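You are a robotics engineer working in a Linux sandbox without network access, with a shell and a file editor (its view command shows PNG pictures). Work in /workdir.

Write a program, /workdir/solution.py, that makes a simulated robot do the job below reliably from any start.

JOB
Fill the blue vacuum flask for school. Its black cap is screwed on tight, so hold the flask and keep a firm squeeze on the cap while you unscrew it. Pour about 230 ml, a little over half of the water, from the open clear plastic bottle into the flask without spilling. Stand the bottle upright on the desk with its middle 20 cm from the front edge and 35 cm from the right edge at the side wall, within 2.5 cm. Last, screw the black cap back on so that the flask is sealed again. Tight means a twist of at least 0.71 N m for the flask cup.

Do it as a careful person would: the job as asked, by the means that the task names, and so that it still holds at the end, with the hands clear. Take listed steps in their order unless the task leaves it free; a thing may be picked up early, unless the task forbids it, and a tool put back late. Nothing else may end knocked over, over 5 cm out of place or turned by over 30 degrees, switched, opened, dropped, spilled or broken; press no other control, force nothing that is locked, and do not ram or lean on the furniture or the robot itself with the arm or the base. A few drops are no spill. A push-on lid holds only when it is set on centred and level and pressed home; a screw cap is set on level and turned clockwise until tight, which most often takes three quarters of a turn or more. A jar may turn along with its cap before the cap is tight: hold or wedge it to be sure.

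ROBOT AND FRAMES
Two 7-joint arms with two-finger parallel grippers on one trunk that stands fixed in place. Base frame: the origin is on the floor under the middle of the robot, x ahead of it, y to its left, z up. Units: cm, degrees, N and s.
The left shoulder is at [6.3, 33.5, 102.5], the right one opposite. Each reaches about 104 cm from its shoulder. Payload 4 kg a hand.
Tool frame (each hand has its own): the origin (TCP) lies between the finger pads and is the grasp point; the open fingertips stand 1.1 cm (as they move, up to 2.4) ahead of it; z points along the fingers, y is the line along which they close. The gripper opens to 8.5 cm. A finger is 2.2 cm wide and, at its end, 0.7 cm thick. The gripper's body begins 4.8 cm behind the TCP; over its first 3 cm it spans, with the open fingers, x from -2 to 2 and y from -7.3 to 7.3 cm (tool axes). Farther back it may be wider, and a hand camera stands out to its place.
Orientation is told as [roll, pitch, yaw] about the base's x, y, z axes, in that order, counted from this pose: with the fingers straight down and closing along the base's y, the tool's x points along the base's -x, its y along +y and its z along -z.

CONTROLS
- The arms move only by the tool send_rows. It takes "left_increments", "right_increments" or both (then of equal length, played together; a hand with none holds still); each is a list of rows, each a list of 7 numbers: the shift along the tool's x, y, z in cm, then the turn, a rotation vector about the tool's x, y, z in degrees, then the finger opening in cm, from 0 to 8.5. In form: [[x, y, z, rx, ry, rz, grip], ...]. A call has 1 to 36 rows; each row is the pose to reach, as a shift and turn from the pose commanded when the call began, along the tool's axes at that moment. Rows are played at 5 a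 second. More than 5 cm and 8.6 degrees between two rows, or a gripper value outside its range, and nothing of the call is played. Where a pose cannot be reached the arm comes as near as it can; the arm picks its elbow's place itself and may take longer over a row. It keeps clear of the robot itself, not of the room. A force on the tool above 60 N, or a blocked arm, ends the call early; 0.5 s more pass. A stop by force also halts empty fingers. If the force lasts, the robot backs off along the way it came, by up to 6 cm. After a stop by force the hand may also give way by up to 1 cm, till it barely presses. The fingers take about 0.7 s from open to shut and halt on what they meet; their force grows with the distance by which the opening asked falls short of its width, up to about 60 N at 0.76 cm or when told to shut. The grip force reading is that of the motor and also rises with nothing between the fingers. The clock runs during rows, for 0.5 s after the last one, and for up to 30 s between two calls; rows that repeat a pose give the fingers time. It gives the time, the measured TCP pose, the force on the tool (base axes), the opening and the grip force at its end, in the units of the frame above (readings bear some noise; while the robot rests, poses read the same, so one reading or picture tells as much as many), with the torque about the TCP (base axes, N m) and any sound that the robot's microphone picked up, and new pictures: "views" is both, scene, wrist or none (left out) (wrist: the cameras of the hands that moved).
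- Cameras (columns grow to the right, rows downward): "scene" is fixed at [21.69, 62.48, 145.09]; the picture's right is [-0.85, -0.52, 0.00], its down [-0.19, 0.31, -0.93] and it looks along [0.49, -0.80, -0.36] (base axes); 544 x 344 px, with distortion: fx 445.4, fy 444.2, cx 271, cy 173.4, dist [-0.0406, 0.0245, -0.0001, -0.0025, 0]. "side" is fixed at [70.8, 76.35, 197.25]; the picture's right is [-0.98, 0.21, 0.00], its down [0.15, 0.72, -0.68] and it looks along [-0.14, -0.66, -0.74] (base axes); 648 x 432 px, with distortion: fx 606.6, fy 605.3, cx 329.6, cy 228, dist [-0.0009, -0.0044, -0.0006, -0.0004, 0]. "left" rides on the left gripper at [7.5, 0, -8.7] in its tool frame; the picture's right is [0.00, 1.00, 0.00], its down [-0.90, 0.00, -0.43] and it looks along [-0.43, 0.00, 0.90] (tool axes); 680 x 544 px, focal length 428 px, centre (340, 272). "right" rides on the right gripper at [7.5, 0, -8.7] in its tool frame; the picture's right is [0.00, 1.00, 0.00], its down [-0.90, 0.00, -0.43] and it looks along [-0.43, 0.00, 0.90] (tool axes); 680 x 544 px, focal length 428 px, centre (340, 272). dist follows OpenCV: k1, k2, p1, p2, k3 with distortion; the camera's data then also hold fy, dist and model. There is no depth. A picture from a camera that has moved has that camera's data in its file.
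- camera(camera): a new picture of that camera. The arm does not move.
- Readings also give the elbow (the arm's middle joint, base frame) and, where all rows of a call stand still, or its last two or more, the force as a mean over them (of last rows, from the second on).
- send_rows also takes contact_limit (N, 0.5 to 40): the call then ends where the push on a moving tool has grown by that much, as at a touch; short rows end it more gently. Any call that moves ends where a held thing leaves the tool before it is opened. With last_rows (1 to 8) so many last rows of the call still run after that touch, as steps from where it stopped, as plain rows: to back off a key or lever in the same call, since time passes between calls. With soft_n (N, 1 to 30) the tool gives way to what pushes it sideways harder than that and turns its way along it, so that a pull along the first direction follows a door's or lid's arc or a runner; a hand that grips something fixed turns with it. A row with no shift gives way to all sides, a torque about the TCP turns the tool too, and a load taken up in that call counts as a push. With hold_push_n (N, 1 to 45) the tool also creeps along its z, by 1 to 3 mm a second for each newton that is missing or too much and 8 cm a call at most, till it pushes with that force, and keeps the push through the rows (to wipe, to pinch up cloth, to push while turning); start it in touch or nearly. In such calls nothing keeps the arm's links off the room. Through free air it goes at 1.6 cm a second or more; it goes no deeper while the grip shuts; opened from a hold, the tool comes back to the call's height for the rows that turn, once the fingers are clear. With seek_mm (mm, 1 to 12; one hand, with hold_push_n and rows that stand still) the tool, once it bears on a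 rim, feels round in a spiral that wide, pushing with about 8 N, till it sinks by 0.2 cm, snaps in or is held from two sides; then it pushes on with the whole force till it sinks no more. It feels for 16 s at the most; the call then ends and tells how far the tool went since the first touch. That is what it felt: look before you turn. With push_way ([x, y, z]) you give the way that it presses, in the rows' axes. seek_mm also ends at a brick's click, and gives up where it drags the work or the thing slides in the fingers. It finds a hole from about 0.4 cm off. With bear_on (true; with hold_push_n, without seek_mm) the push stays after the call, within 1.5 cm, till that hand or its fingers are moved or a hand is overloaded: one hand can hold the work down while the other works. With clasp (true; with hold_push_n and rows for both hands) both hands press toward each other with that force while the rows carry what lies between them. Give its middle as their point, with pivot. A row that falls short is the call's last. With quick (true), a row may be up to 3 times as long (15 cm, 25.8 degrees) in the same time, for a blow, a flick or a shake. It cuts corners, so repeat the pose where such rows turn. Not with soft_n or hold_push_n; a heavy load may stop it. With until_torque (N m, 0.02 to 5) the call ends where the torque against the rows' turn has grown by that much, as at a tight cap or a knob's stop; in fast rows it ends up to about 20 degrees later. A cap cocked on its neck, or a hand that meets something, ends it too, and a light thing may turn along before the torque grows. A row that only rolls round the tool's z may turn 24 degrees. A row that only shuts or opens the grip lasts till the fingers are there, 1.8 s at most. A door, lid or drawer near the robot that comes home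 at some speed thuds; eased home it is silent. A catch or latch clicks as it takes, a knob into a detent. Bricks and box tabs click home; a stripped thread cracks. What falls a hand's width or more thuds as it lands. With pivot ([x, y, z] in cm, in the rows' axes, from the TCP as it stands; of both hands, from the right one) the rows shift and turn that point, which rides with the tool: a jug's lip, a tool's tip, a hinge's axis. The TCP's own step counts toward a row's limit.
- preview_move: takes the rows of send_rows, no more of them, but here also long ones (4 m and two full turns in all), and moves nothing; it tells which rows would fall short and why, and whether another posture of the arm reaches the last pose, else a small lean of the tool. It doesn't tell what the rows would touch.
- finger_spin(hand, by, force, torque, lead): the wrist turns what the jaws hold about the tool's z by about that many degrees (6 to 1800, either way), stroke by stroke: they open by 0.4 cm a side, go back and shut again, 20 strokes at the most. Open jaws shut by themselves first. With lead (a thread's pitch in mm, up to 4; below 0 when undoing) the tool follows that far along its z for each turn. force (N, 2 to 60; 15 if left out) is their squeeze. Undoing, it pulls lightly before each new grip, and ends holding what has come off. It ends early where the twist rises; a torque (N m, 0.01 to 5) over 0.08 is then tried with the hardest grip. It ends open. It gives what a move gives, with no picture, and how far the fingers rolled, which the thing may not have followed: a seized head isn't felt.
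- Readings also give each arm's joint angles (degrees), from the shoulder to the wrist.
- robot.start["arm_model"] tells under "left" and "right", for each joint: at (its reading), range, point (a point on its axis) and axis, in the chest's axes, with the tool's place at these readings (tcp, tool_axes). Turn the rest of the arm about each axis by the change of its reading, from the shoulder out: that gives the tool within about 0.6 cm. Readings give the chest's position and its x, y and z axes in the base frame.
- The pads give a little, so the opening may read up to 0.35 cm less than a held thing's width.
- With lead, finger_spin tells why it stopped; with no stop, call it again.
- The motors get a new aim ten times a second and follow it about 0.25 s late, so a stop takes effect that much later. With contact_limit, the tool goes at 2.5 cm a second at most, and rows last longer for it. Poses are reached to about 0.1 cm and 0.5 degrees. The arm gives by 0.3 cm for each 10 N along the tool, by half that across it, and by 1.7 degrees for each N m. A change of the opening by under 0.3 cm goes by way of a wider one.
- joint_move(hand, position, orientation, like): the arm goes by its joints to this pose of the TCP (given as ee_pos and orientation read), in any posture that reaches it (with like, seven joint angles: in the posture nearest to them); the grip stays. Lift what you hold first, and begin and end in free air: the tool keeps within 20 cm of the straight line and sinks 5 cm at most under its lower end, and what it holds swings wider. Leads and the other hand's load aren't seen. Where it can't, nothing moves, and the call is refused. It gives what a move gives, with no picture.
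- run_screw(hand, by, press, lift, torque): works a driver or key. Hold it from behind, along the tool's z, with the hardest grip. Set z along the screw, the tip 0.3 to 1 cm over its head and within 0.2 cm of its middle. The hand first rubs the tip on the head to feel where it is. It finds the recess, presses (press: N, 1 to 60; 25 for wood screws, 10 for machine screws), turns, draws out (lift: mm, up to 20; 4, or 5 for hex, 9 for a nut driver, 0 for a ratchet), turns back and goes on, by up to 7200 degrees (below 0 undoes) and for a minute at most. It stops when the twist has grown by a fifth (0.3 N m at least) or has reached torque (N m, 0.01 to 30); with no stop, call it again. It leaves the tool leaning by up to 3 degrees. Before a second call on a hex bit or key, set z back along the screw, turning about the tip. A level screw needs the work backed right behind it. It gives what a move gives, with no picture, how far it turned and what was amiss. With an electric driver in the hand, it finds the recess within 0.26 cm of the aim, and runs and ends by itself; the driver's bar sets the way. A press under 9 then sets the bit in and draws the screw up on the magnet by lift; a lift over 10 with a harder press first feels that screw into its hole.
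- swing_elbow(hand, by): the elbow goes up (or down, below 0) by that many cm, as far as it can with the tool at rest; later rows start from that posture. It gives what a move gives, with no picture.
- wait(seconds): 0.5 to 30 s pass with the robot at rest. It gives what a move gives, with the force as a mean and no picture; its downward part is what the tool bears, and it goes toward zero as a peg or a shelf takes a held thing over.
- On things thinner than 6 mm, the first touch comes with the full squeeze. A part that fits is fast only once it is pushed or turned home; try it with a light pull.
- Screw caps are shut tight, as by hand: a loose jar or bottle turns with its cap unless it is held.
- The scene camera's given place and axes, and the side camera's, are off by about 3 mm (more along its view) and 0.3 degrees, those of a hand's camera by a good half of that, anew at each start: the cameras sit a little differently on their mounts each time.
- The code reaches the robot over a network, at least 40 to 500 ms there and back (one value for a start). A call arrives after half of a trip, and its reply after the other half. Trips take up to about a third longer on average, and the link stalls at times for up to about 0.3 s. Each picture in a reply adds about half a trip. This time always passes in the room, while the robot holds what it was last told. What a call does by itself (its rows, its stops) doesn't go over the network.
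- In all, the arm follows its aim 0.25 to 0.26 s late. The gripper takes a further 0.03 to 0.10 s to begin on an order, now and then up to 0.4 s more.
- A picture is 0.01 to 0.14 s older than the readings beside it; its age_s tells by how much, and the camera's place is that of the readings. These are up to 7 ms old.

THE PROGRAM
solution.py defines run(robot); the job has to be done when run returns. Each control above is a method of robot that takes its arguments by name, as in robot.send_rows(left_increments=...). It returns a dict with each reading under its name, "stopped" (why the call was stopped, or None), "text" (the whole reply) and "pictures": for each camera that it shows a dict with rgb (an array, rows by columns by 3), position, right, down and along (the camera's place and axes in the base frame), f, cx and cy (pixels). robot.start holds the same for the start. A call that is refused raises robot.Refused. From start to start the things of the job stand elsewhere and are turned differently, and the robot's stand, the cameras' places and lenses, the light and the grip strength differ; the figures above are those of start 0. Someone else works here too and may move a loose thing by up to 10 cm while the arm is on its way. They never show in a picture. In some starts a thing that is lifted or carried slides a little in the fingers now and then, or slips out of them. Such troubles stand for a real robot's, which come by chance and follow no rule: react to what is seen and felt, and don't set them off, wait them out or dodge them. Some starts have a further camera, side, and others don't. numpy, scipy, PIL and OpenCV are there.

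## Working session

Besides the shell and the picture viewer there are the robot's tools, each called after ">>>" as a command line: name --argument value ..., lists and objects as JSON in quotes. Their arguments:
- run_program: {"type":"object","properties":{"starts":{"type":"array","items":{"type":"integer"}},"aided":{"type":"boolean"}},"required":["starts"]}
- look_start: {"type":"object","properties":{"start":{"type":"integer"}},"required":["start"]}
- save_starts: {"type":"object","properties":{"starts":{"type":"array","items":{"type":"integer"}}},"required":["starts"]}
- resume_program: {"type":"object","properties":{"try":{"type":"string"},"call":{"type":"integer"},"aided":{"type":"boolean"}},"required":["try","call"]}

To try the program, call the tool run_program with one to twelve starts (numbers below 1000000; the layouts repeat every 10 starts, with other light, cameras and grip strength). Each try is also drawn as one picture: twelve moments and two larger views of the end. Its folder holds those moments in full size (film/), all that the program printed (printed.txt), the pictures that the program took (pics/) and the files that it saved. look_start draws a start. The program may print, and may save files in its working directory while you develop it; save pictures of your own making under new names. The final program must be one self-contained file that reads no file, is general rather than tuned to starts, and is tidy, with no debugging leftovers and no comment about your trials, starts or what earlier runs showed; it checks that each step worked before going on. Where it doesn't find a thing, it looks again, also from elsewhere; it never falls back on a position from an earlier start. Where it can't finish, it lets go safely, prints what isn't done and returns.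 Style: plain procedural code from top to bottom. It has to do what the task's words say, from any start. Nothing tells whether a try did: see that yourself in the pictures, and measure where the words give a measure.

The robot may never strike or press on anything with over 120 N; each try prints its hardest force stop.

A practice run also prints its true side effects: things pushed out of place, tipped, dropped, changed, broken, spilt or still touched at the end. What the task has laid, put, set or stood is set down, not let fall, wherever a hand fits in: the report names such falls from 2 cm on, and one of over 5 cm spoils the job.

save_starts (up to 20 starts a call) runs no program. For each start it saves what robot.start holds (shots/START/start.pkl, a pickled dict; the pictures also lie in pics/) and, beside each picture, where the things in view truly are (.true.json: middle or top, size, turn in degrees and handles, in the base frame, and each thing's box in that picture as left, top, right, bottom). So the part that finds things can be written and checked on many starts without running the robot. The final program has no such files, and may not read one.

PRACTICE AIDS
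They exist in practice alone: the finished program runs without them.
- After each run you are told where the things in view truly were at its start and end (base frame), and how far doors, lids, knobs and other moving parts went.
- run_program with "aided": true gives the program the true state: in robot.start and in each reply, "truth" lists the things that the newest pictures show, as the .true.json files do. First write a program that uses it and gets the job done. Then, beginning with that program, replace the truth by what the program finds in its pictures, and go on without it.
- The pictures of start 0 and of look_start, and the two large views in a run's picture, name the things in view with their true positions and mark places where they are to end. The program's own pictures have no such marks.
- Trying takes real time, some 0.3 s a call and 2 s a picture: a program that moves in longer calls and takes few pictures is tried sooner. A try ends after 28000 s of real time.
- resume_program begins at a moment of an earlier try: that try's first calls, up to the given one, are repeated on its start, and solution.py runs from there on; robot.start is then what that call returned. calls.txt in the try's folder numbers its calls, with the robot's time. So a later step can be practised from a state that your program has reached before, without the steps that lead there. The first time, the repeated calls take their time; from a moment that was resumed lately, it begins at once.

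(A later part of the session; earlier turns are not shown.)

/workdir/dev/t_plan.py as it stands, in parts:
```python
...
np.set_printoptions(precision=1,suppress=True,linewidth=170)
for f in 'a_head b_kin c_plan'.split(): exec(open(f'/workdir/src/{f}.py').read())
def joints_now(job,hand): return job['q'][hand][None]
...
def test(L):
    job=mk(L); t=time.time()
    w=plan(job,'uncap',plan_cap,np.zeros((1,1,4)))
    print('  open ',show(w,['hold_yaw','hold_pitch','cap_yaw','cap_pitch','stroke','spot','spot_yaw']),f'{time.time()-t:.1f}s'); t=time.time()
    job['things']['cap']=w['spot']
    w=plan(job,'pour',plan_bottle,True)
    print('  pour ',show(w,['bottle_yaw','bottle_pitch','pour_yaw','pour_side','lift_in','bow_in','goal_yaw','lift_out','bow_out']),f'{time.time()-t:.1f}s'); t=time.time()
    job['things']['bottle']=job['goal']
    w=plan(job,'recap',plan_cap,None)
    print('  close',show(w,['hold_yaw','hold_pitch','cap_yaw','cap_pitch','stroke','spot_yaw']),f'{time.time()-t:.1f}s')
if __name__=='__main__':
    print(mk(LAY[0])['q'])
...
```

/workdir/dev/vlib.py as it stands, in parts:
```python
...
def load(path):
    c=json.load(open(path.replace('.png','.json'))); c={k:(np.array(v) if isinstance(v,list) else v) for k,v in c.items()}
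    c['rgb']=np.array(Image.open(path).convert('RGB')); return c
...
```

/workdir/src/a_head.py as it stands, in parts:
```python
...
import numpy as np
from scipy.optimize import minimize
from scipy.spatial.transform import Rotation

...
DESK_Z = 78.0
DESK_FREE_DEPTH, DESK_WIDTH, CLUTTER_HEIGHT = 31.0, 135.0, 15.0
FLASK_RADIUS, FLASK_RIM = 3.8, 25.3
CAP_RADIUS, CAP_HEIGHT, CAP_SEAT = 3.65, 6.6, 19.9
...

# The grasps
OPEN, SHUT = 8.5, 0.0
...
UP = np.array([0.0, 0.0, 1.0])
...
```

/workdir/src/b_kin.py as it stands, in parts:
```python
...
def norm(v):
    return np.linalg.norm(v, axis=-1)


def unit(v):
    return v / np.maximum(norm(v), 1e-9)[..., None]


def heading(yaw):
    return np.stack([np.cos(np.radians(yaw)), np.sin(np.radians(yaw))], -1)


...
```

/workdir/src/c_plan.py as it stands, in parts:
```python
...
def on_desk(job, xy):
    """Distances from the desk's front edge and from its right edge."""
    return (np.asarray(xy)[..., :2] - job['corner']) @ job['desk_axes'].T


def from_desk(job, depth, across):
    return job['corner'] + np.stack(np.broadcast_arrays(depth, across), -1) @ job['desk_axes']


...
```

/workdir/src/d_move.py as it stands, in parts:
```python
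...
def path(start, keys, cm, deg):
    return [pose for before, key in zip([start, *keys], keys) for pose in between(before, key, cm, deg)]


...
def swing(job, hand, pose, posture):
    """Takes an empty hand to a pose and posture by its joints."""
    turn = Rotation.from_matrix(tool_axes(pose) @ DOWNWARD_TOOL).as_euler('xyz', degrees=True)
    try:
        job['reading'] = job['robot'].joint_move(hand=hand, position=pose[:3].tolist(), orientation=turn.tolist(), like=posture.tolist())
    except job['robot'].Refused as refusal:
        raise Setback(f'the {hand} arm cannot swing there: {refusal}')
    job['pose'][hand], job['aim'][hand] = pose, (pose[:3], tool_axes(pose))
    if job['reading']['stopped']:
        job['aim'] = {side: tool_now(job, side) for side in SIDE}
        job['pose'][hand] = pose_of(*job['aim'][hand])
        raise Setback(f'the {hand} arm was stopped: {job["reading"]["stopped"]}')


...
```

>>> run_program --starts '[20,21,22,23,24,25,26,27,28,29,30,37]' --aided true

```text
start 20: the program ran to its end; ended at 26 s after 10 calls; force stops 0; side effects: none; picture: runs/015_start20/film.png
truly, at the start (base frame, cm): vacuum flask middle [77.4, 8.8, 90.6], turned 146.0 degrees; water bottle middle [74.8, -1.1, 88.6], turned -179.0 degrees; desk front strip top [70.5, 19.0, 78.0], turned -90.0 degrees; light switch rocker middle [21.3, -48.6, 129.3], turned to 7.0 degrees (shut -7.0, open 7.0)
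truly, at the end (base frame, cm): vacuum flask middle [77.4, 8.8, 90.6], turned 146.0 degrees; water bottle middle [74.8, -1.1, 88.6], turned -179.0 degrees; desk front strip top [70.5, 19.0, 78.0], turned -90.0 degrees; light switch rocker middle [21.3, -48.6, 129.3], turned to 7.0 degrees (shut -7.0, open 7.0); second light switch rocker middle [18.6, -48.6, 129.3], turned to 7.0 degrees (shut -7.0, open 7.0)
truly, parts that move: light switch rocker turns from -7 (shut) to 7 (open) degrees: 7 at the start, 7 to 7 on the way, 7 at the end; second light switch rocker turns from -7 (shut) to 7 (open) degrees: 7 at the start, 7 to 7 on the way, 7 at the end
{'left': [34.0, 16.0, 124.0, -180.0, 90.0, 0.0, 0.0], 'right': [36.0, -11.0, 124.0, -180.0, 90.0, 0.0, 0.0]} ['scene', 'right', 'left', 'side']
25.6 ['stopped', 'text', 'taken', 'truth', 'pictures']

start 21: the program ran to its end; ended at 30 s after 10 calls; force stops 0; side effects: none; picture: runs/015_start21/film.png
truly, at the start (base frame, cm): vacuum flask middle [60.0, -3.9, 90.6], turned -22.0 degrees; water bottle middle [54.6, -23.1, 88.6], turned -8.0 degrees; desk front strip top [60.5, 14.0, 78.0], turned -90.0 degrees; flask cup middle [60.0, -3.9, 101.2], turned -22.0 degrees; light switch rocker middle [11.3, -53.6, 129.3], turned to 7.0 degrees (shut -7.0, open 7.0); second light switch rocker middle [8.6, -53.6, 129.3], turned to 7.0 degrees (shut -7.0, open 7.0)
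truly, at the end (base frame, cm): vacuum flask middle [60.0, -3.9, 90.6], turned -22.0 degrees; water bottle middle [54.6, -23.1, 88.6], turned -8.0 degrees; desk front strip top [60.5, 14.0, 78.0], turned -90.0 degrees; light switch rocker middle [11.3, -53.6, 129.3], turned to 7.0 degrees (shut -7.0, open 7.0); second light switch rocker middle [8.6, -53.6, 129.3], turned to 7.0 degrees (shut -7.0, open 7.0); flask cup middle [60.0, -3.9, 101.2], turned -22.0 degrees
truly, parts that move: light switch rocker turns from -7 (shut) to 7 (open) degrees: 7 at the start, 7 to 7 on the way, 7 at the end; second light switch rocker turns from -7 (shut) to 7 (open) degrees: 7 at the start, 7 to 7 on the way, 7 at the end
{'left': [37.0, 7.0, 124.0, -180.0, 90.0, 0.0, 0.0], 'right': [32.0, -20.0, 124.0, -180.0, 90.0, 0.0, 0.0]} ['scene', 'right', 'left', 'side']
29.5 ['stopped', 'text', 'taken', 'truth', 'pictures']

start 22: the program ran to its end; ended at 25 s after 10 calls; force stops 0; side effects: none; picture: runs/015_start22/film.png
truly, at the start (base frame, cm): vacuum flask middle [61.1, -15.1, 90.6], turned -99.0 degrees; water bottle middle [80.2, -2.5, 88.6], turned -173.0 degrees; desk front strip top [70.5, 19.0, 78.0], turned -90.0 degrees; light switch rocker middle [21.3, -48.6, 129.3], turned to 7.0 degrees (shut -7.0, open 7.0); second light switch rocker middle [18.6, -48.6, 129.3], turned to 7.0 degrees (shut -7.0, open 7.0); flask cup middle [61.1, -15.1, 101.2], turned -99.0 degrees
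truly, at the end (base frame, cm): vacuum flask middle [61.1, -15.1, 90.6], turned -99.0 degrees; water bottle middle [80.2, -2.5, 88.6], turned -173.0 degrees; desk front strip top [70.5, 19.0, 78.0], turned -90.0 degrees; flask cup middle [61.1, -15.1, 101.2], turned -99.0 degrees
truly, parts that move: light switch rocker turns from -7 (shut) to 7 (open) degrees: 7 at the start, 7 to 7 on the way, 7 at the end; second light switch rocker turns from -7 (shut) to 7 (open) degrees: 7 at the start, 7 to 7 on the way, 7 at the end
{'left': [37.0, 8.0, 124.0, -180.0, 90.0, 0.0, 0.0], 'right': [31.0, -22.0, 124.0, -180.0, 90.0, 0.0, 0.0]} ['scene', 'right', 'left', 'side']
25.2 ['stopped', 'text', 'taken', 'truth', 'pictures']

start 23: the program ran to its end; ended at 29 s after 10 calls; force stops 0; side effects: none; picture: runs/015_start23/film.png
truly, at the start (base frame, cm): vacuum flask middle [77.6, 15.9, 90.6], turned 110.0 degrees; water bottle middle [74.7, -26.4, 88.6], turned 44.0 degrees; desk front strip top [65.5, 19.0, 78.0], turned -90.0 degrees; light switch rocker middle [16.3, -48.6, 129.3], turned to 7.0 degrees (shut -7.0, open 7.0); second light switch rocker middle [13.6, -48.6, 129.3], turned to 7.0 degrees (shut -7.0, open 7.0)
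truly, at the end (base frame, cm): vacuum flask middle [77.6, 15.9, 90.6], turned 110.0 degrees; water bottle middle [74.7, -26.4, 88.6], turned 44.0 degrees; desk front strip top [65.5, 19.0, 78.0], turned -90.0 degrees; light switch rocker middle [16.3, -48.6, 129.3], turned to 7.0 degrees (shut -7.0, open 7.0); second light switch rocker middle [13.6, -48.6, 129.3], turned to 7.0 degrees (shut -7.0, open 7.0)
truly, parts that move: light switch rocker turns from -7 (shut) to 7 (open) degrees: 7 at the start, 7 to 7 on the way, 7 at the end; second light switch rocker turns from -7 (shut) to 7 (open) degrees: 7 at the start, 7 to 7 on the way, 7 at the end
{'left': [31.0, 57.0, 124.0, -180.0, 90.0, 0.0, 0.0], 'right': [35.0, -15.0, 124.0, -180.0, 90.0, 0.0, 0.0]} ['scene', 'right', 'left', 'side']
28.4 ['stopped', 'text', 'taken', 'truth', 'pictures']

start 24: the program ran to its end; ended at 28 s after 10 calls; force stops 0; side effects: none; picture: runs/015_start24/film.png
truly, at the start (base frame, cm): vacuum flask middle [64.1, 21.8, 90.6], turned 46.0 degrees; water bottle middle [56.3, 5.6, 88.6], turned 119.0 degrees; desk front strip top [65.5, 14.0, 78.0], turned -90.0 degrees; flask cup middle [64.1, 21.8, 101.2], turned 46.0 degrees
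truly, at the end (base frame, cm): vacuum flask middle [64.1, 21.8, 90.6], turned 46.0 degrees; water bottle middle [56.3, 5.6, 88.6], turned 119.0 degrees; desk front strip top [65.5, 14.0, 78.0], turned -90.0 degrees; light switch rocker middle [16.3, -53.6, 129.3], turned to 7.0 degrees (shut -7.0, open 7.0); flask cup middle [64.1, 21.8, 101.2], turned 46.0 degrees; second light switch rocker middle [13.6, -53.6, 129.3], turned to 7.0 degrees (shut -7.0, open 7.0)
truly, parts that move: light switch rocker turns from -7 (shut) to 7 (open) degrees: 7 at the start, 7 to 7 on the way, 7 at the end; second light switch rocker turns from -7 (shut) to 7 (open) degrees: 7 at the start, 7 to 7 on the way, 7 at the end
{'left': [31.0, 22.0, 127.0, -180.0, 90.0, 0.0, 0.0], 'right': [37.0, -6.0, 124.0, -180.0, 90.0, 0.0, 0.0]} ['scene', 'right', 'left', 'side']
27.7 ['stopped', 'text', 'taken', 'truth', 'pictures']

start 25: the program ran to its end; ended at 25 s after 10 calls; force stops 0; side effects: none; picture: runs/015_start25/film.png
truly, at the start (base frame, cm): vacuum flask middle [76.6, 22.0, 90.6], turned -154.0 degrees; water bottle middle [70.5, 6.4, 88.6], turned 62.0 degrees; desk front strip top [65.5, 19.0, 78.0], turned -90.0 degrees
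truly, at the end (base frame, cm): vacuum flask middle [76.6, 22.0, 90.6], turned -154.0 degrees; water bottle middle [70.5, 6.4, 88.6], turned 62.0 degrees; desk front strip top [65.5, 19.0, 78.0], turned -90.0 degrees; flask cup middle [76.6, 22.0, 101.2], turned -154.0 degrees
{'left': [34.0, 17.0, 127.0, -180.0, 90.0, 0.0, 0.0], 'right': [36.0, -10.0, 124.0, -180.0, 90.0, 0.0, 0.0]} ['scene', 'right', 'left', 'side']
25.0 ['stopped', 'text', 'taken', 'truth', 'pictures']

start 26: the program ran to its end; ended at 30 s after 10 calls; force stops 0; side effects: none; picture: runs/015_start26/film.png
truly, at the start (base frame, cm): vacuum flask middle [54.9, 21.0, 90.6], turned 104.0 degrees; water bottle middle [54.7, -16.7, 88.6], turned 155.0 degrees; desk front strip top [60.5, 19.0, 78.0], turned -90.0 degrees; flask cup middle [54.9, 21.0, 101.2], turned 104.0 degrees
truly, at the end (base frame, cm): vacuum flask middle [54.9, 21.0, 90.6], turned 104.0 degrees; water bottle middle [54.7, -16.7, 88.6], turned 155.0 degrees; desk front strip top [60.5, 19.0, 78.0], turned -90.0 degrees; flask cup middle [54.9, 21.0, 101.2], turned 104.0 degrees; light switch rocker middle [11.3, -48.6, 129.3], turned to 7.0 degrees (shut -7.0, open 7.0); second light switch rocker middle [8.6, -48.6, 129.3], turned to 7.0 degrees (shut -7.0, open 7.0)
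truly, parts that move: light switch rocker turns from -7 (shut) to 7 (open) degrees: 7 at the start, 7 to 7 on the way, 7 at the end; second light switch rocker turns from -7 (shut) to 7 (open) degrees: 7 at the start, 7 to 7 on the way, 7 at the end
{'left': [34.0, 15.0, 124.0, -180.0, 90.0, 0.0, 0.0], 'right': [36.0, -10.0, 124.0, -180.0, 90.0, 0.0, 0.0]} ['scene', 'right', 'left', 'side']
29.9 ['stopped', 'text', 'taken', 'truth', 'pictures']

start 27: the program ran to its end; ended at 27 s after 10 calls; force stops 0; side effects: none; picture: runs/015_start27/film.png
truly, at the start (base frame, cm): vacuum flask middle [62.7, 41.0, 90.6], turned 46.0 degrees; water bottle middle [74.3, 21.8, 88.6], turned 113.0 degrees; desk front strip top [65.5, 19.0, 78.0], turned -90.0 degrees; flask cup middle [62.7, 41.0, 101.2], turned 46.0 degrees
truly, at the end (base frame, cm): vacuum flask middle [62.7, 41.0, 90.6], turned 46.0 degrees; water bottle middle [74.3, 21.8, 88.6], turned 113.0 degrees; desk front strip top [65.5, 19.0, 78.0], turned -90.0 degrees; light switch rocker middle [16.3, -48.6, 129.3], turned to 7.0 degrees (shut -7.0, open 7.0); second light switch rocker middle [13.6, -48.6, 129.3], turned to 7.0 degrees (shut -7.0, open 7.0); flask cup middle [62.7, 41.0, 101.2], turned 46.0 degrees
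truly, parts that move: light switch rocker turns from -7 (shut) to 7 (open) degrees: 7 at the start, 7 to 7 on the way, 7 at the end; second light switch rocker turns from -7 (shut) to 7 (open) degrees: 7 at the start, 7 to 7 on the way, 7 at the end
{'left': [33.0, 32.0, 124.0, -180.0, 90.0, 0.0, 0.0], 'right': [38.0, -2.0, 124.0, -180.0, 90.0, 0.0, 0.0]} ['scene', 'right', 'left', 'side']
27.1 ['stopped', 'text', 'taken', 'truth', 'pictures']

start 28: the program ran to its end; ended at 28 s after 10 calls; force stops 0; side effects: none; picture: runs/015_start28/film.png
truly, at the start (base frame, cm): vacuum flask middle [71.3, 16.0, 90.6], turned -122.0 degrees; water bottle middle [63.5, -16.7, 88.6], turned 144.0 degrees; desk front strip top [65.5, 19.0, 78.0], turned -90.0 degrees; light switch rocker middle [16.3, -48.6, 129.3], turned to 7.0 degrees (shut -7.0, open 7.0)
truly, at the end (base frame, cm): vacuum flask middle [71.3, 16.0, 90.6], turned -122.0 degrees; water bottle middle [63.5, -16.7, 88.6], turned 144.0 degrees; desk front strip top [65.5, 19.0, 78.0], turned -90.0 degrees; light switch rocker middle [16.3, -48.6, 129.3], turned to 7.0 degrees (shut -7.0, open 7.0); second light switch rocker middle [13.6, -48.6, 129.3], turned to 7.0 degrees (shut -7.0, open 7.0); flask cup middle [71.3, 16.0, 101.2], turned -122.0 degrees
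truly, parts that move: light switch rocker turns from -7 (shut) to 7 (open) degrees: 7 at the start, 7 to 7 on the way, 7 at the end; second light switch rocker turns from -7 (shut) to 7 (open) degrees: 7 at the start, 7 to 7 on the way, 7 at the end
{'left': [30.0, 58.0, 124.0, -180.0, 90.0, 0.0, 0.0], 'right': [34.0, -16.0, 124.0, -180.0, 90.0, 0.0, 0.0]} ['scene', 'right', 'left', 'side']
27.8 ['stopped', 'text', 'taken', 'truth', 'pictures']

start 29: the program ran to its end; ended at 27 s after 10 calls; force stops 0; side effects: none; picture: runs/015_start29/film.png
truly, at the start (base frame, cm): vacuum flask middle [71.8, 26.0, 90.6], turned 25.0 degrees; water bottle middle [61.2, -5.2, 88.6], turned -121.0 degrees; desk front strip top [60.5, 19.0, 78.0], turned -90.0 degrees
truly, at the end (base frame, cm): vacuum flask middle [71.8, 26.0, 90.6], turned 25.0 degrees; water bottle middle [61.2, -5.2, 88.6], turned -121.0 degrees; desk front strip top [60.5, 19.0, 78.0], turned -90.0 degrees; light switch rocker middle [11.3, -48.6, 129.3], turned to 7.0 degrees (shut -7.0, open 7.0); second light switch rocker middle [8.6, -48.6, 129.3], turned to 7.0 degrees (shut -7.0, open 7.0); flask cup middle [71.8, 26.0, 101.2], turned 25.0 degrees
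truly, parts that move: light switch rocker turns from -7 (shut) to 7 (open) degrees: 7 at the start, 7 to 7 on the way, 7 at the end; second light switch rocker turns from -7 (shut) to 7 (open) degrees: 7 at the start, 7 to 7 on the way, 7 at the end
{'left': [33.0, 18.0, 124.0, -180.0, 90.0, 0.0, 0.0], 'right': [37.0, -7.0, 124.0, -180.0, 90.0, 0.0, 0.0]} ['scene', 'right', 'left', 'side']
26.6 ['stopped', 'text', 'taken', 'truth', 'pictures']

start 30: the program ran to its end; ended at 25 s after 10 calls; force stops 0; side effects: none; picture: runs/015_start30/film.png
truly, at the start (base frame, cm): vacuum flask middle [77.4, 8.8, 90.6], turned 146.0 degrees; water bottle middle [74.8, -1.1, 88.6], turned -179.0 degrees; desk front strip top [70.5, 19.0, 78.0], turned -90.0 degrees
truly, at the end (base frame, cm): vacuum flask middle [77.4, 8.8, 90.6], turned 146.0 degrees; water bottle middle [74.8, -1.1, 88.6], turned -179.0 degrees; desk front strip top [70.5, 19.0, 78.0], turned -90.0 degrees; light switch rocker middle [21.3, -48.6, 129.3], turned to 7.0 degrees (shut -7.0, open 7.0)
truly, parts that move: light switch rocker turns from -7 (shut) to 7 (open) degrees: 7 at the start, 7 to 7 on the way, 7 at the end
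{'left': [35.0, 13.0, 124.0, -180.0, 90.0, 0.0, 0.0], 'right': [36.0, -10.0, 124.0, -180.0, 90.0, 0.0, 0.0]} ['scene', 'right', 'left', 'side']
25.1 ['stopped', 'text', 'taken', 'truth', 'pictures']

start 37: the program ran to its end; ended at 27 s after 10 calls; force stops 0; side effects: none; picture: runs/015_start37/film.png
truly, at the start (base frame, cm): vacuum flask middle [62.7, 41.0, 90.6], turned 46.0 degrees; water bottle middle [74.3, 21.8, 88.6], turned 113.0 degrees; desk front strip top [65.5, 19.0, 78.0], turned -90.0 degrees; flask cup middle [62.7, 41.0, 101.2], turned 46.0 degrees
truly, at the end (base frame, cm): vacuum flask middle [62.7, 41.0, 90.6], turned 46.0 degrees; water bottle middle [74.3, 21.8, 88.6], turned 113.0 degrees; desk front strip top [65.5, 19.0, 78.0], turned -90.0 degrees; flask cup middle [62.7, 41.0, 101.2], turned 46.0 degrees
{'left': [34.0, 31.0, 124.0, -180.0, 90.0, 0.0, 0.0], 'right': [38.0, -0.0, 124.0, -180.0, 90.0, -0.0, 0.0]} ['scene', 'right', 'left', 'side']
27.1 ['stopped', 'text', 'taken', 'truth', 'pictures']
```

```bash
cd /workdir && python - <<'E'
import pickle,numpy as np,cv2
from PIL import Image
rows=[]
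for s in (20,22,23,27):
    P=pickle.load(open(f'runs/015_start{s}/survey.pkl','rb'))
    rows.append(np.hstack([cv2.resize(P[i]['rgb'],None,fx=.7,fy=.7,interpolation=cv2.INTER_AREA) for i in (0,1,3,2)]))
Image.fromarray(np.vstack(rows)).save('/tmp/m1.png')
E
```

```text
(no output)
```

View /tmp/m1.png

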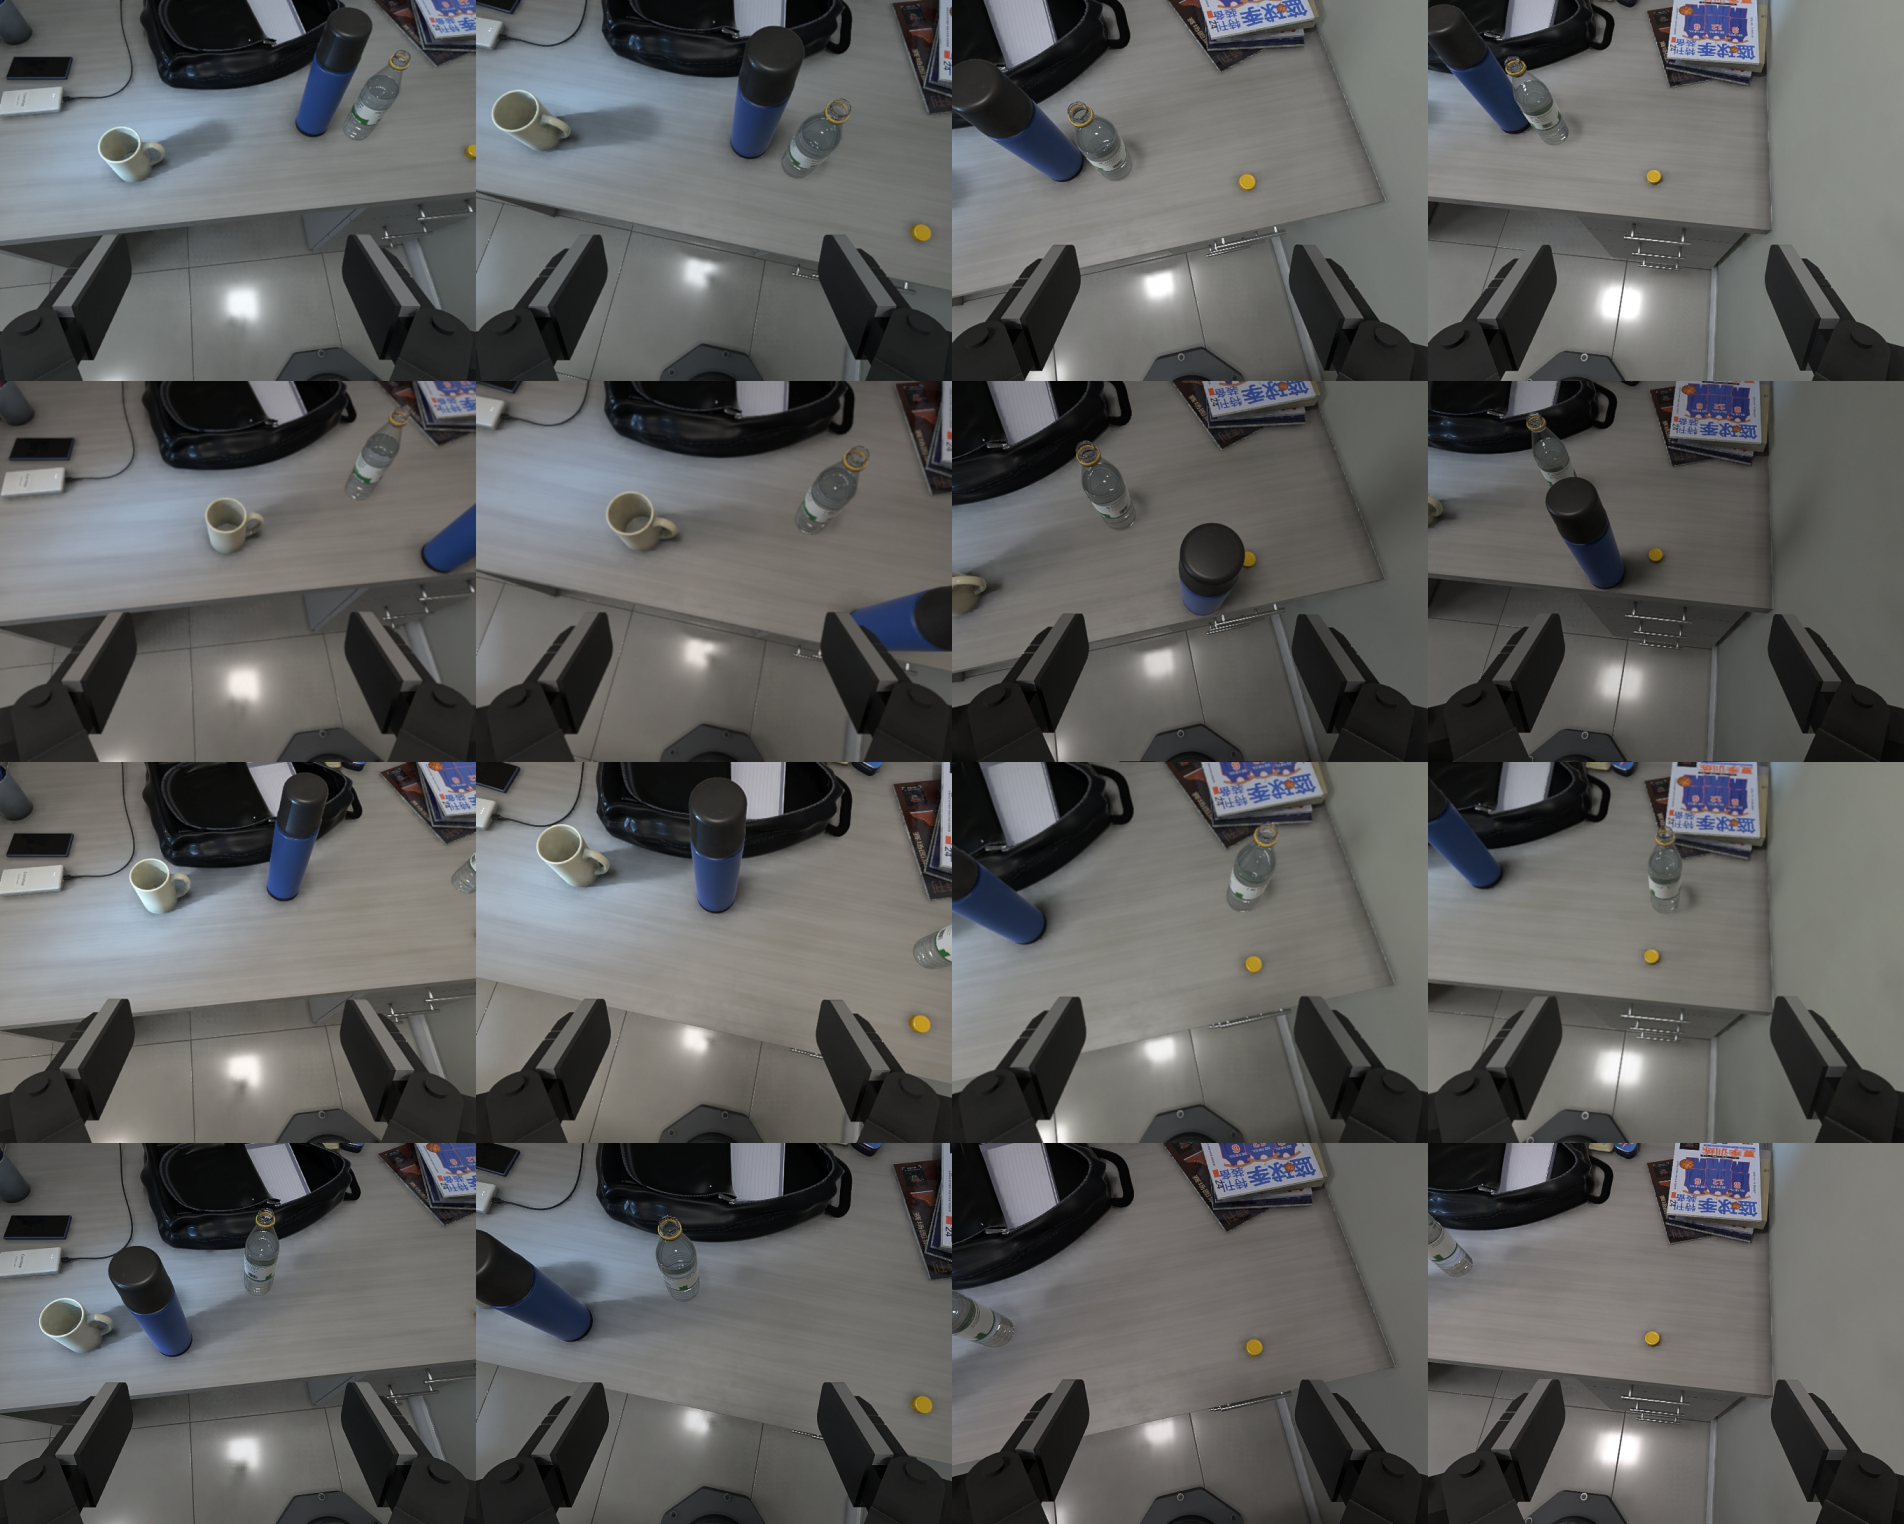

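```bash
cd /workdir && python - <<'E'
s=open('src/a_head.py').read()
s=s.replace("from scipy.optimize import minimize\n","from scipy.ndimage import map_coordinates\n")
s=s.replace("""# The grasps""","""CAP_OUTLINE = [(0.0, 3.62), (5.5, 3.62), (6.1, 3.42), (6.45, 3.05), (6.6, 2.4)]
RING_HEIGHT = 19.95
# What a thing's edges look like: outline, colour, and whether it has more (1), less (-1) or either (0) of it
EDGES = {'flask': [([(0.9, 3.8), (19.0, 3.8)], 'blue', 1)],
         'neck': [([(20.5, 2.65), (25.2, 2.65)], 'blue', 1), ([(25.3, 2.4)], 'blue', -1)],
         'bottle': [([(RING_HEIGHT - 0.25, 1.55), (RING_HEIGHT + 0.25, 1.55)], 'yellow', 1)],
         'cap': [(CAP_OUTLINE, 'dark', 0)]}
CLEAR_STEP = {'blue': 0.07, 'yellow': 0.08, 'dark': 0.14}
FINGER_AREA = np.array([[0, 544], [0, 415], [50, 405], [135, 322], [205, 322], [205, 410], [150, 544]])

# The grasps""")
open('src/a_head.py','w').write(s)
E
cat > src/e_see.py <<'E'
# ---------------------------------------------------------------- seeing

def view_of(picture):
    """A hand camera's picture as colour maps, blank where the fingers are."""
    red, green, blue = np.moveaxis(cv2.GaussianBlur(picture['rgb'].astype(np.float32), (0, 0), 0.7), -1, 0)
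    fingers = cv2.fillConvexPoly(np.zeros(red.shape, np.uint8), FINGER_AREA, 1)
    blank = np.where(fingers | fingers[:, ::-1], np.nan, 0).astype(np.float32)
    return {'at': np.array(picture['position']), 'axes': np.array([picture['right'], picture['down'], picture['along']]),
            'f': picture['f'], 'centre': np.array([picture['cx'], picture['cy']]) - 0.5,
            'blue': (blue - red) / (blue + red + 20) + blank,
            'yellow': (np.minimum(red, 1.3 * green) - blue) / (red + blue + 20) + blank,
            'cream': (green - blue) / (green + blue + 20) + blank,
            'dark': -np.log(np.maximum(np.maximum(red, green), blue) + 12) + blank}


def project(view, points):
    local = (points - view['at']) @ view['axes'].T
    return view['centre'] + view['f'] * local[..., :2] / np.maximum(local[..., 2:], 0.5)


def sample(image, pixels):
    return map_coordinates(image, [pixels[..., 1], pixels[..., 0]], order=1, cval=np.nan)


def mean_seen(values, axis, least=0.5):
    """The mean of what is in view, or NaN where less than that share is."""
    seen = np.isfinite(values)
    return np.where(seen.mean(axis) >= least, np.nansum(values, axis) / np.maximum(seen.sum(axis), 1), np.nan)


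def circle(height, radius, count=24):
    return np.column_stack([radius * heading(np.arange(count) * 360 / count), np.full(count, height)])


def at_height(xy, height=0.0):
    xy = np.asarray(xy, float)
    return np.concatenate([xy, np.full((*xy.shape[:-1], 1), DESK_Z + height)], -1)


def line_scores(views, starts, ends, across, widths):
    """For each view, the median brightness change across lines on the desk top, between offsets on either side."""
    points = at_height(starts[:, None] + (ends - starts)[:, None] * np.linspace(0, 1, 60)[:, None])
    step = np.pad(across, ((0, 0), (0, 1)))[:, None]
    scores = []
    for view in views:
        change = sum(weight * sample(view['dark'], project(view, points + offset * step)) for offset, weight in widths)
        change = np.sort(change, -1)
        seen = np.isfinite(change).sum(-1)
        scores.append(np.where(seen >= 12, change[np.arange(len(change)), seen // 2], np.nan))
    return np.array(scores)


def find_desk(views):
    """The desk's front right corner and its axes, or None."""
    depth, angle = (grid.ravel() for grid in np.meshgrid(np.arange(36, 72, 0.2), np.arange(-12, 12.1, 0.5)))
    inward, along = heading(angle), heading(angle + 90)
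    middle = inward * depth[:, None]
    steps = line_scores(views, middle - 45 * along, middle + 65 * along, inward,
                        [(-0.25, 0.5), (-0.7, 0.5), (0.25, -0.5), (0.7, -0.5)])
    front = np.argmax(np.nansum(np.clip(steps, -0.4, 0.4), 0))
    inward, along, middle = inward[front], along[front], middle[front]
    corners = middle + np.arange(-80, -36, 0.1)[:, None] * along
    seams = line_scores(views, corners + inward, corners + 30 * inward, np.tile(along, (len(corners), 1)),
                        [(0.0, 1.0), (0.9, -0.5), (-0.9, -0.5)])
    seam = np.nansum(np.abs(seams), 0)
    if np.nansum(steps[:, front]) < 0.3 or seam.max() < 5 * np.median(seam[seam > 0]):
        return None
    return corners[np.argmax(seam)], np.array([inward, along])


def likeness(name, view, places):
    """How much each place on the desk looks like the thing, from about 0 to 1."""
    def mean_of(image, offsets):
        return mean_seen(sample(image, project(view, at_height(places)[:, None] + offsets)), -1)

    if name == 'flask':
        return mean_of(np.clip((view['blue'] - 0.2) / 0.12, 0, 1), np.concatenate([circle(h, 2.0, 4) for h in (1, 4, 8, 12, 15)]))
    if name == 'mug':
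        return (mean_of(view['cream'], circle(9.0, 3.0)) - mean_of(view['cream'], circle(2.0, 10.0))) / 0.06
    if name == 'cap':
        inner = np.concatenate([circle(3.3, 2.6, 8), circle(3.3, 1.2, 4)])
        return np.minimum((mean_of(view['dark'], inner) - mean_of(view['dark'], circle(2.5, 7.5))) / 0.7, 1.2)
    yellow = np.clip((view['yellow'] - 0.14) / 0.2, 0, 1)
    if name == 'lid':
        return mean_of(yellow, circle(1.0, 0.8, 8)) - mean_of(yellow, circle(1.0, 2.8, 8))
    ring = mean_of(np.maximum(yellow, cv2.dilate(np.nan_to_num(yellow), np.ones((5, 5)))), circle(RING_HEIGHT, 1.45, 12))
    return ring - mean_of(yellow, circle(RING_HEIGHT, 2.8, 12)) - 0.5 * mean_of(yellow, circle(RING_HEIGHT, 0.3, 3))


def search_desk(job, name, views):
    """Where on the free part of the desk the views agree best on a thing, or None."""
    step = 0.5 if name in ('bottle', 'lid') else 1.0
    places = from_desk(job, *np.meshgrid(np.arange(1, DESK_FREE_DEPTH + 3, step), np.arange(2, DESK_WIDTH, step))).reshape(-1, 2)
    if name == 'cap':
        places = places[norm(places - job['things']['flask']) > FLASK_RADIUS + CAP_RADIUS - 1]
    votes = np.array([likeness(name, view, places) for view in views])
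    score = np.nansum(votes, 0) / np.maximum(np.isfinite(votes).sum(0), 2)
    job['dbg'] = score.max(), score[norm(places - places[np.argmax(score)]) > 8].max()
    return places[np.argmax(score)] if score.max() > 0.35 else None


def silhouette(view, outline, foot, axes, count=150):
    """Points along the edge of a round, convex thing as the view shows it, and the edge's outward normals."""
    points = foot + np.concatenate([circle(height, radius, 72) for height, radius in outline]) @ axes.T
    pixels = project(view, points)
    hull = cv2.convexHull(pixels.astype(np.float32), returnPoints=False)[:, 0]
    hull = np.append(hull, hull[0])
    sides = np.diff(pixels[hull], axis=0)
    lengths = np.concatenate([[0], np.cumsum(norm(sides))])
    stations = (np.arange(count) + 0.5) * lengths[-1] / count
    edge = np.column_stack([np.interp(stations, lengths, points[hull, k]) for k in range(3)])
    return edge, unit(sides[np.searchsorted(lengths, stations) - 1])[:, ::-1] * [1, -1]


def edge_misses(view, name, foot, axes, reach):
    """For points on a thing's expected edge: how a shift of the thing moves them across the edge, how far off the
    edge seen within reach is (both in cm at the thing), and how clear it is (0 to 1)."""
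    slopes, misses, clearness = [], [], []
    for outline, colour, sign in EDGES[name]:
        points, normals = silhouette(view, outline, foot, axes)
        pixels = project(view, points)
        keep = np.isfinite(sample(view[colour], pixels))
        if name == 'flask':
            cover = project(view, silhouette(view, CAP_OUTLINE, foot + (CAP_SEAT - 0.6) * UP, axes)[0]).astype(np.float32)
            keep &= [cv2.pointPolygonTest(cover, tuple(pixel), True) < -3 for pixel in pixels]
        points, normals, pixels = points[keep], normals[keep], pixels[keep]
        scale = view['f'] / np.maximum((points - view['at']) @ view['axes'][2], 1)
        offsets = np.maximum(reach * scale, 3)[:, None] * np.linspace(-1, 1, 61)
        line = pixels[:, None] + offsets[..., None] * normals[:, None]
        steps = sum(sample(view[colour], line - d * normals[:, None]) - sample(view[colour], line + d * normals[:, None])
                    for d in (0.8, 1.8)) / 2
        steps = np.nan_to_num(steps * sign if sign else np.abs(steps))
        best = np.argmax(steps * (1 - 0.5 * np.linspace(-1, 1, 61) ** 2), -1)[:, None]
        moved = np.stack([project(view, points + 0.01 * e) - pixels for e in np.eye(3)], -1) / 0.01
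        slopes.append((normals[..., None] * moved).sum(1) / scale[:, None])
        misses.append(np.take_along_axis(offsets, best, 1)[:, 0] / scale)
        clearness.append(np.clip(np.take_along_axis(steps, best, 1)[:, 0] / CLEAR_STEP[colour] - 0.5, 0, 1))
    return np.concatenate(slopes), np.concatenate(misses), np.concatenate(clearness)


def fit_edges(name, views, foot, axes=np.eye(3), reach=2.0, free=2):
    """Shifts a thing (on the level, or in all 3 ways) till its outline lies on the edges in the views.
    Gives its foot and, for each view, the share of its outline that was found there."""
    foot = np.array(foot, float)
    for width in reach * np.array([1, 1, 0.6, 0.35, 0.2, 0.15]):
        slopes, misses, clearness = (np.concatenate(part) for part in zip(*(edge_misses(view, name, foot, axes, width) for view in views)))
        slopes, shift = slopes[:, :free], np.zeros(free)
        for spread in (1, 0.5, 0.25, 0.15, 0.15):
            weight = clearness / (1 + ((misses - slopes @ shift) / max(spread * width, 0.04)) ** 2) ** 2
            shift = np.linalg.solve((slopes.T * weight) @ slopes + 0.05 * np.eye(free), (slopes.T * weight) @ misses)
        foot[:free] += shift
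    shares = []
    for view in views:
        _, misses, clearness = edge_misses(view, name, foot, axes, 0.5)
        close = np.abs(misses) < 0.1 + 0.004 * norm(foot - view['at'])
        shares.append(np.mean(clearness * close) if len(misses) > 20 else np.nan)
    return foot, np.array(shares)


E
cat > dev/t_see.py <<'E'
import sys,time,pickle,glob,json,numpy as np
np.set_printoptions(precision=2,suppress=True,linewidth=170)
for f in 'a_head b_kin c_plan e_see'.split(): exec(open(f'/workdir/src/{f}.py').read())
LAY=[((77.4,8.8),(74.8,-1.1),57,-50),((60,-3.9),(54.6,-23.1),47,-55),((61.1,-15.1),(80.2,-2.5),57,-50),((77.6,15.9),(74.7,-26.4),52,-50),((64.1,21.8),(56.3,5.6),52,-55),((76.6,22),(70.5,6.4),52,-50),((54.9,21),(54.7,-16.7),47,-50),((62.7,41),(74.3,21.8),52,-50),((71.3,16),(63.5,-16.7),52,-50),((71.8,26),(61.2,-5.2),47,-50)]
from PIL import Image
def loadpic(path):
    c=json.load(open(path.replace('.png','.json'))); c['rgb']=np.array(Image.open(path).convert('RGB')); return c
def overlay(pic,name,foot,axes=np.eye(3),size=420):
    v=view_of(pic); P=np.concatenate([project(v,silhouette(v,o,foot,axes,90)[0]) for o,_,_ in EDGES[name]])
    Q=np.clip(P,0,[680,544]); c=(Q.min(0)+Q.max(0))/2; h=(Q.max(0)-Q.min(0)).max()/2+10; k=size/2/h
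    M=np.array([[k,0,size/2-k*c[0]],[0,k,size/2-k*c[1]]]); im=cv2.warpAffine(pic['rgb'],M,(size,size),flags=cv2.INTER_CUBIC)
    im=(255*(im/255)**0.7).astype(np.uint8)
    for p in P*k+M[:,2]: cv2.circle(im,tuple(int(x*16) for x in p),14,(255,0,0),-1,cv2.LINE_AA,4)
    return im
def sheet(ims,cols,out='/tmp/m1.png'):
    ims=ims+[ims[0]*0]*(-len(ims)%cols); Image.fromarray(np.vstack([np.hstack(ims[i:i+cols]) for i in range(0,len(ims),cols)])).save(out)
if __name__=='__main__':
  for d in sorted(glob.glob('/workdir/runs/015_*')):
    s=int(d.split('start')[1]); f,b,x0,y0=LAY[s%10]; t=time.time()
    V=[view_of(p) for p in pickle.load(open(d+'/survey.pkl','rb'))]
    r=find_desk(V); print(s,'desk',r and (r[0]-[x0,y0],r[1][0]),f'{time.time()-t:.1f}s')
    job={'corner':np.array([x0,y0],float),'desk_axes':np.eye(2),'things':{'flask':np.array(f)}}
    for n,tr in (('flask',f),('bottle',b),('lid',(x0+9,y0+25)),('mug',(0,0)),('cap',(0,0))):
        p=search_desk(job,n,V); o=f'   {n} {None if p is None else p-tr} {np.array(job["dbg"])}'
        if n in('flask','bottle') and p is not None:
            ft,sh=fit_edges(n,V,at_height(p)); o+=f' fit {ft[:2]-tr} {sh}'
        print(o,end='')
    print(f' {time.time()-t:.1f}s')
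E
OMP_NUM_THREADS=1 python dev/t_see.py
```

```text
20 desk (array([-0.83,  1.01]), array([ 1.  , -0.01])) 2.5s
   flask [-1.4  1.2] [0.9 0.3] fit [-0.45  0.31] [0.86 0.72 0.77 0.93]   bottle [-0.3  0.1] [0.66 0.16] fit [0.11 0.08] [0.93 0.92 0.45 0.3 ]   lid [-0.5  0. ] [1.   0.12]   mug [71. 50.] [1.56 1.35]   cap [90. 22.] [0.79 0.7 ] 4.1s
21 desk (array([0. , 0.8]), array([1., 0.])) 2.0s
   flask [0.  1.9] [0.64 0.22] fit [0.11 0.2 ] [1.   1.   0.99 0.59]   bottle None [0.3  0.17]   lid [-0.5  0. ] [0.5  0.06]   mug [60. 31.] [1.37 0.92]   cap [62. 31.] [0.69 0.62] 3.5s
22 desk (array([0. , 0.6]), array([1., 0.])) 2.1s
   flask [-0.1  1.1] [0.61 0.23] fit [-0.04 -0.07] [0.99 1.   0.99 0.83]   bottle [-0.2  0. ] [0.81 0.17] fit [ 0.03 -0.28] [0.86 0.91 0.97 0.98]   lid [-0.5 -0.5] [0.67 0.03]   mug [ 61. -23.] [1.59 1.31]   cap [90. 19.] [1.03 0.73] 4.1s
23 desk (array([0. , 0.5]), array([1., 0.])) 2.2s
   flask [-0.6  1.1] [0.9  0.43] fit [ 0.03 -0.03] [1.   0.88 0.97 0.96]   bottle [-0.2 -0.1] [0.63 0.17] fit [0.02 0.12] [ nan  nan 0.89 0.92]   lid [ 0.  -0.5] [1.  0.2]   mug [78. 44.] [1.54 1.23]   cap [83. 31.] [0.7  0.67] 4.0s
24 desk (array([0.4, 0.9]), array([1., 0.])) 2.4s
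   flask [0.9 1.2] [0.61 0.16] fit [ 0.15 -0.04] [0.83 0.67 0.6  0.82]   bottle [ 0.2 -0.1] [0.76 0.17] fit [0.1  0.05] [0.96 0.9  1.    nan]   lid [0. 0.] [1.   0.11]   mug [66. 53.] [1.45 1.36]   cap [85. 13.] [0.77 0.69] 4.1s
25 desk (array([-0.2,  0.3]), array([1., 0.])) 2.7s
   flask [-0.6  1. ] [0.77 0.36] fit [0.12 0.2 ] [0.94 0.82 0.73 0.97]   bottle [0.  0.1] [0.85 0.17] fit [-0.03 -0.02] [0.97 0.88 1.   0.94]   lid [-0.5 -0.5] [1.   0.16]   mug [64. 54.] [1.47 1.25]   cap [65. 50.] [0.68 0.6 ] 4.4s
26 desk (array([0.63, 0.81]), array([1.  , 0.01])) 2.4s
   flask None [0.35 0.1 ]   bottle [0.3 0.2] [0.55 0.17] fit [0.17 0.25] [ nan 1.   0.82 0.91]   lid [0. 0.] [1.   0.12]   mug [68. 45.] [1.63 1.33]   cap [80. 21.] [0.77 0.73] 3.7s
27 desk (array([0. , 0.4]), array([1., 0.])) 2.7s
   flask [-0.7  0. ] [0.76 0.25] fit [-0.18  0.02] [0.87 0.82  nan  nan]   bottle [-0.3 -0.3] [0.81 0.17] fit [-0.22 -0.04] [0.98 0.99  nan  nan]   lid [ 0.  -0.5] [1.  0.1]   mug [ 57. -23.] [1.28 1.24]   cap [65. 55.] [0.87 0.73] 4.1s
28 desk (array([-0.63,  0.65]), array([ 1.  , -0.01])) 2.5s
   flask [-0.3  1. ] [0.6  0.29] fit [-0.33  0.05] [0.71 0.23 0.95 0.87]   bottle [-0.5  0.2] [0.53 0.16] fit [-0.49 -0.02] [ nan 0.14 0.71 0.74]   lid [-0.5 -0.5] [1.   0.09]   mug [65. 34.] [1.4 1.2]   cap [68. 35.] [0.6  0.53] 4.2s
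29 desk (array([0.4, 0.5]), array([1., 0.])) 2.5s
   flask [-0.8  1. ] [0.89 0.27] fit [0.26 0.33] [0.93 0.85 1.   0.98]   bottle [0.3 0.2] [0.48 0.19] fit [0.1  0.16] [0.96 0.85 0.91 0.73]   lid [0. 0.] [1.   0.13]   mug [60. 37.] [1.42 1.33]   cap [80. 35.] [0.89 0.68] 4.2s
30 desk (array([0.2, 0.4]), array([1., 0.])) 2.1s
   flask [-0.4  1.2] [0.84 0.26] fit [0.34 0.23] [1.   0.93 0.78 0.94]   bottle [-0.3  0.1] [0.72 0.17] fit [-0.02  0.38] [0.94 0.95 0.75 0.48]   lid [0.  0.5] [1.   0.12]   mug [71. 50.] [1.67 1.36]   cap [90. 21.] [0.79 0.66] 3.9s
37 desk (array([0.4, 0.4]), array([1., 0.])) 2.8s
   flask [0.3 1. ] [0.46 0.13] fit [0.43 0.14] [0.83 0.75  nan  nan]   bottle [0.2 0.2] [0.9  0.17] fit [ 0.28 -0.04] [0.98 0.92  nan  nan]   lid [-0.5  0. ] [1.   0.12]   mug [63. 54.] [1.43 1.3 ]   cap [66. 55.] [0.8  0.66] 4.6s
```

```bash
cd /workdir && cat > /tmp/v.py <<'E'
exec(open('/workdir/dev/t_see.py').read().split("if __name__")[0])
ims=[]
for s in (21,26,29):
    P=pickle.load(open(f'/workdir/runs/015_start{s}/survey.pkl','rb')); f,b,x0,y0=LAY[s%10]
    for p in P[2:]:
        v=view_of(p); c=project(v,at_height(b,20)).astype(int); sl=np.s_[max(c[1]-45,0):c[1]+45,max(c[0]-45,0):c[0]+45]
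        ims.append(cv2.resize(p['rgb'][sl],(300,300),interpolation=cv2.INTER_CUBIC))
        ims.append(cv2.resize(np.repeat(np.clip(np.nan_to_num(v['yellow'][sl])/0.5,0,1)[...,None]*255,3,2).astype(np.uint8),(300,300),interpolation=cv2.INTER_NEAREST))
for s in (22,25,27):
    P=pickle.load(open(f'/workdir/runs/015_start{s}/survey.pkl','rb'))
    for p in P[:2]:
        v=view_of(p); ims.append(cv2.resize(np.repeat(np.clip((np.nan_to_num(v['cream'][:400])+0.1)/0.25,0,1)[...,None]*255,3,2).astype(np.uint8),(300,300),interpolation=cv2.INTER_AREA))
sheet(ims,6)
E
python /tmp/v.py
```

```text
(no output)
```

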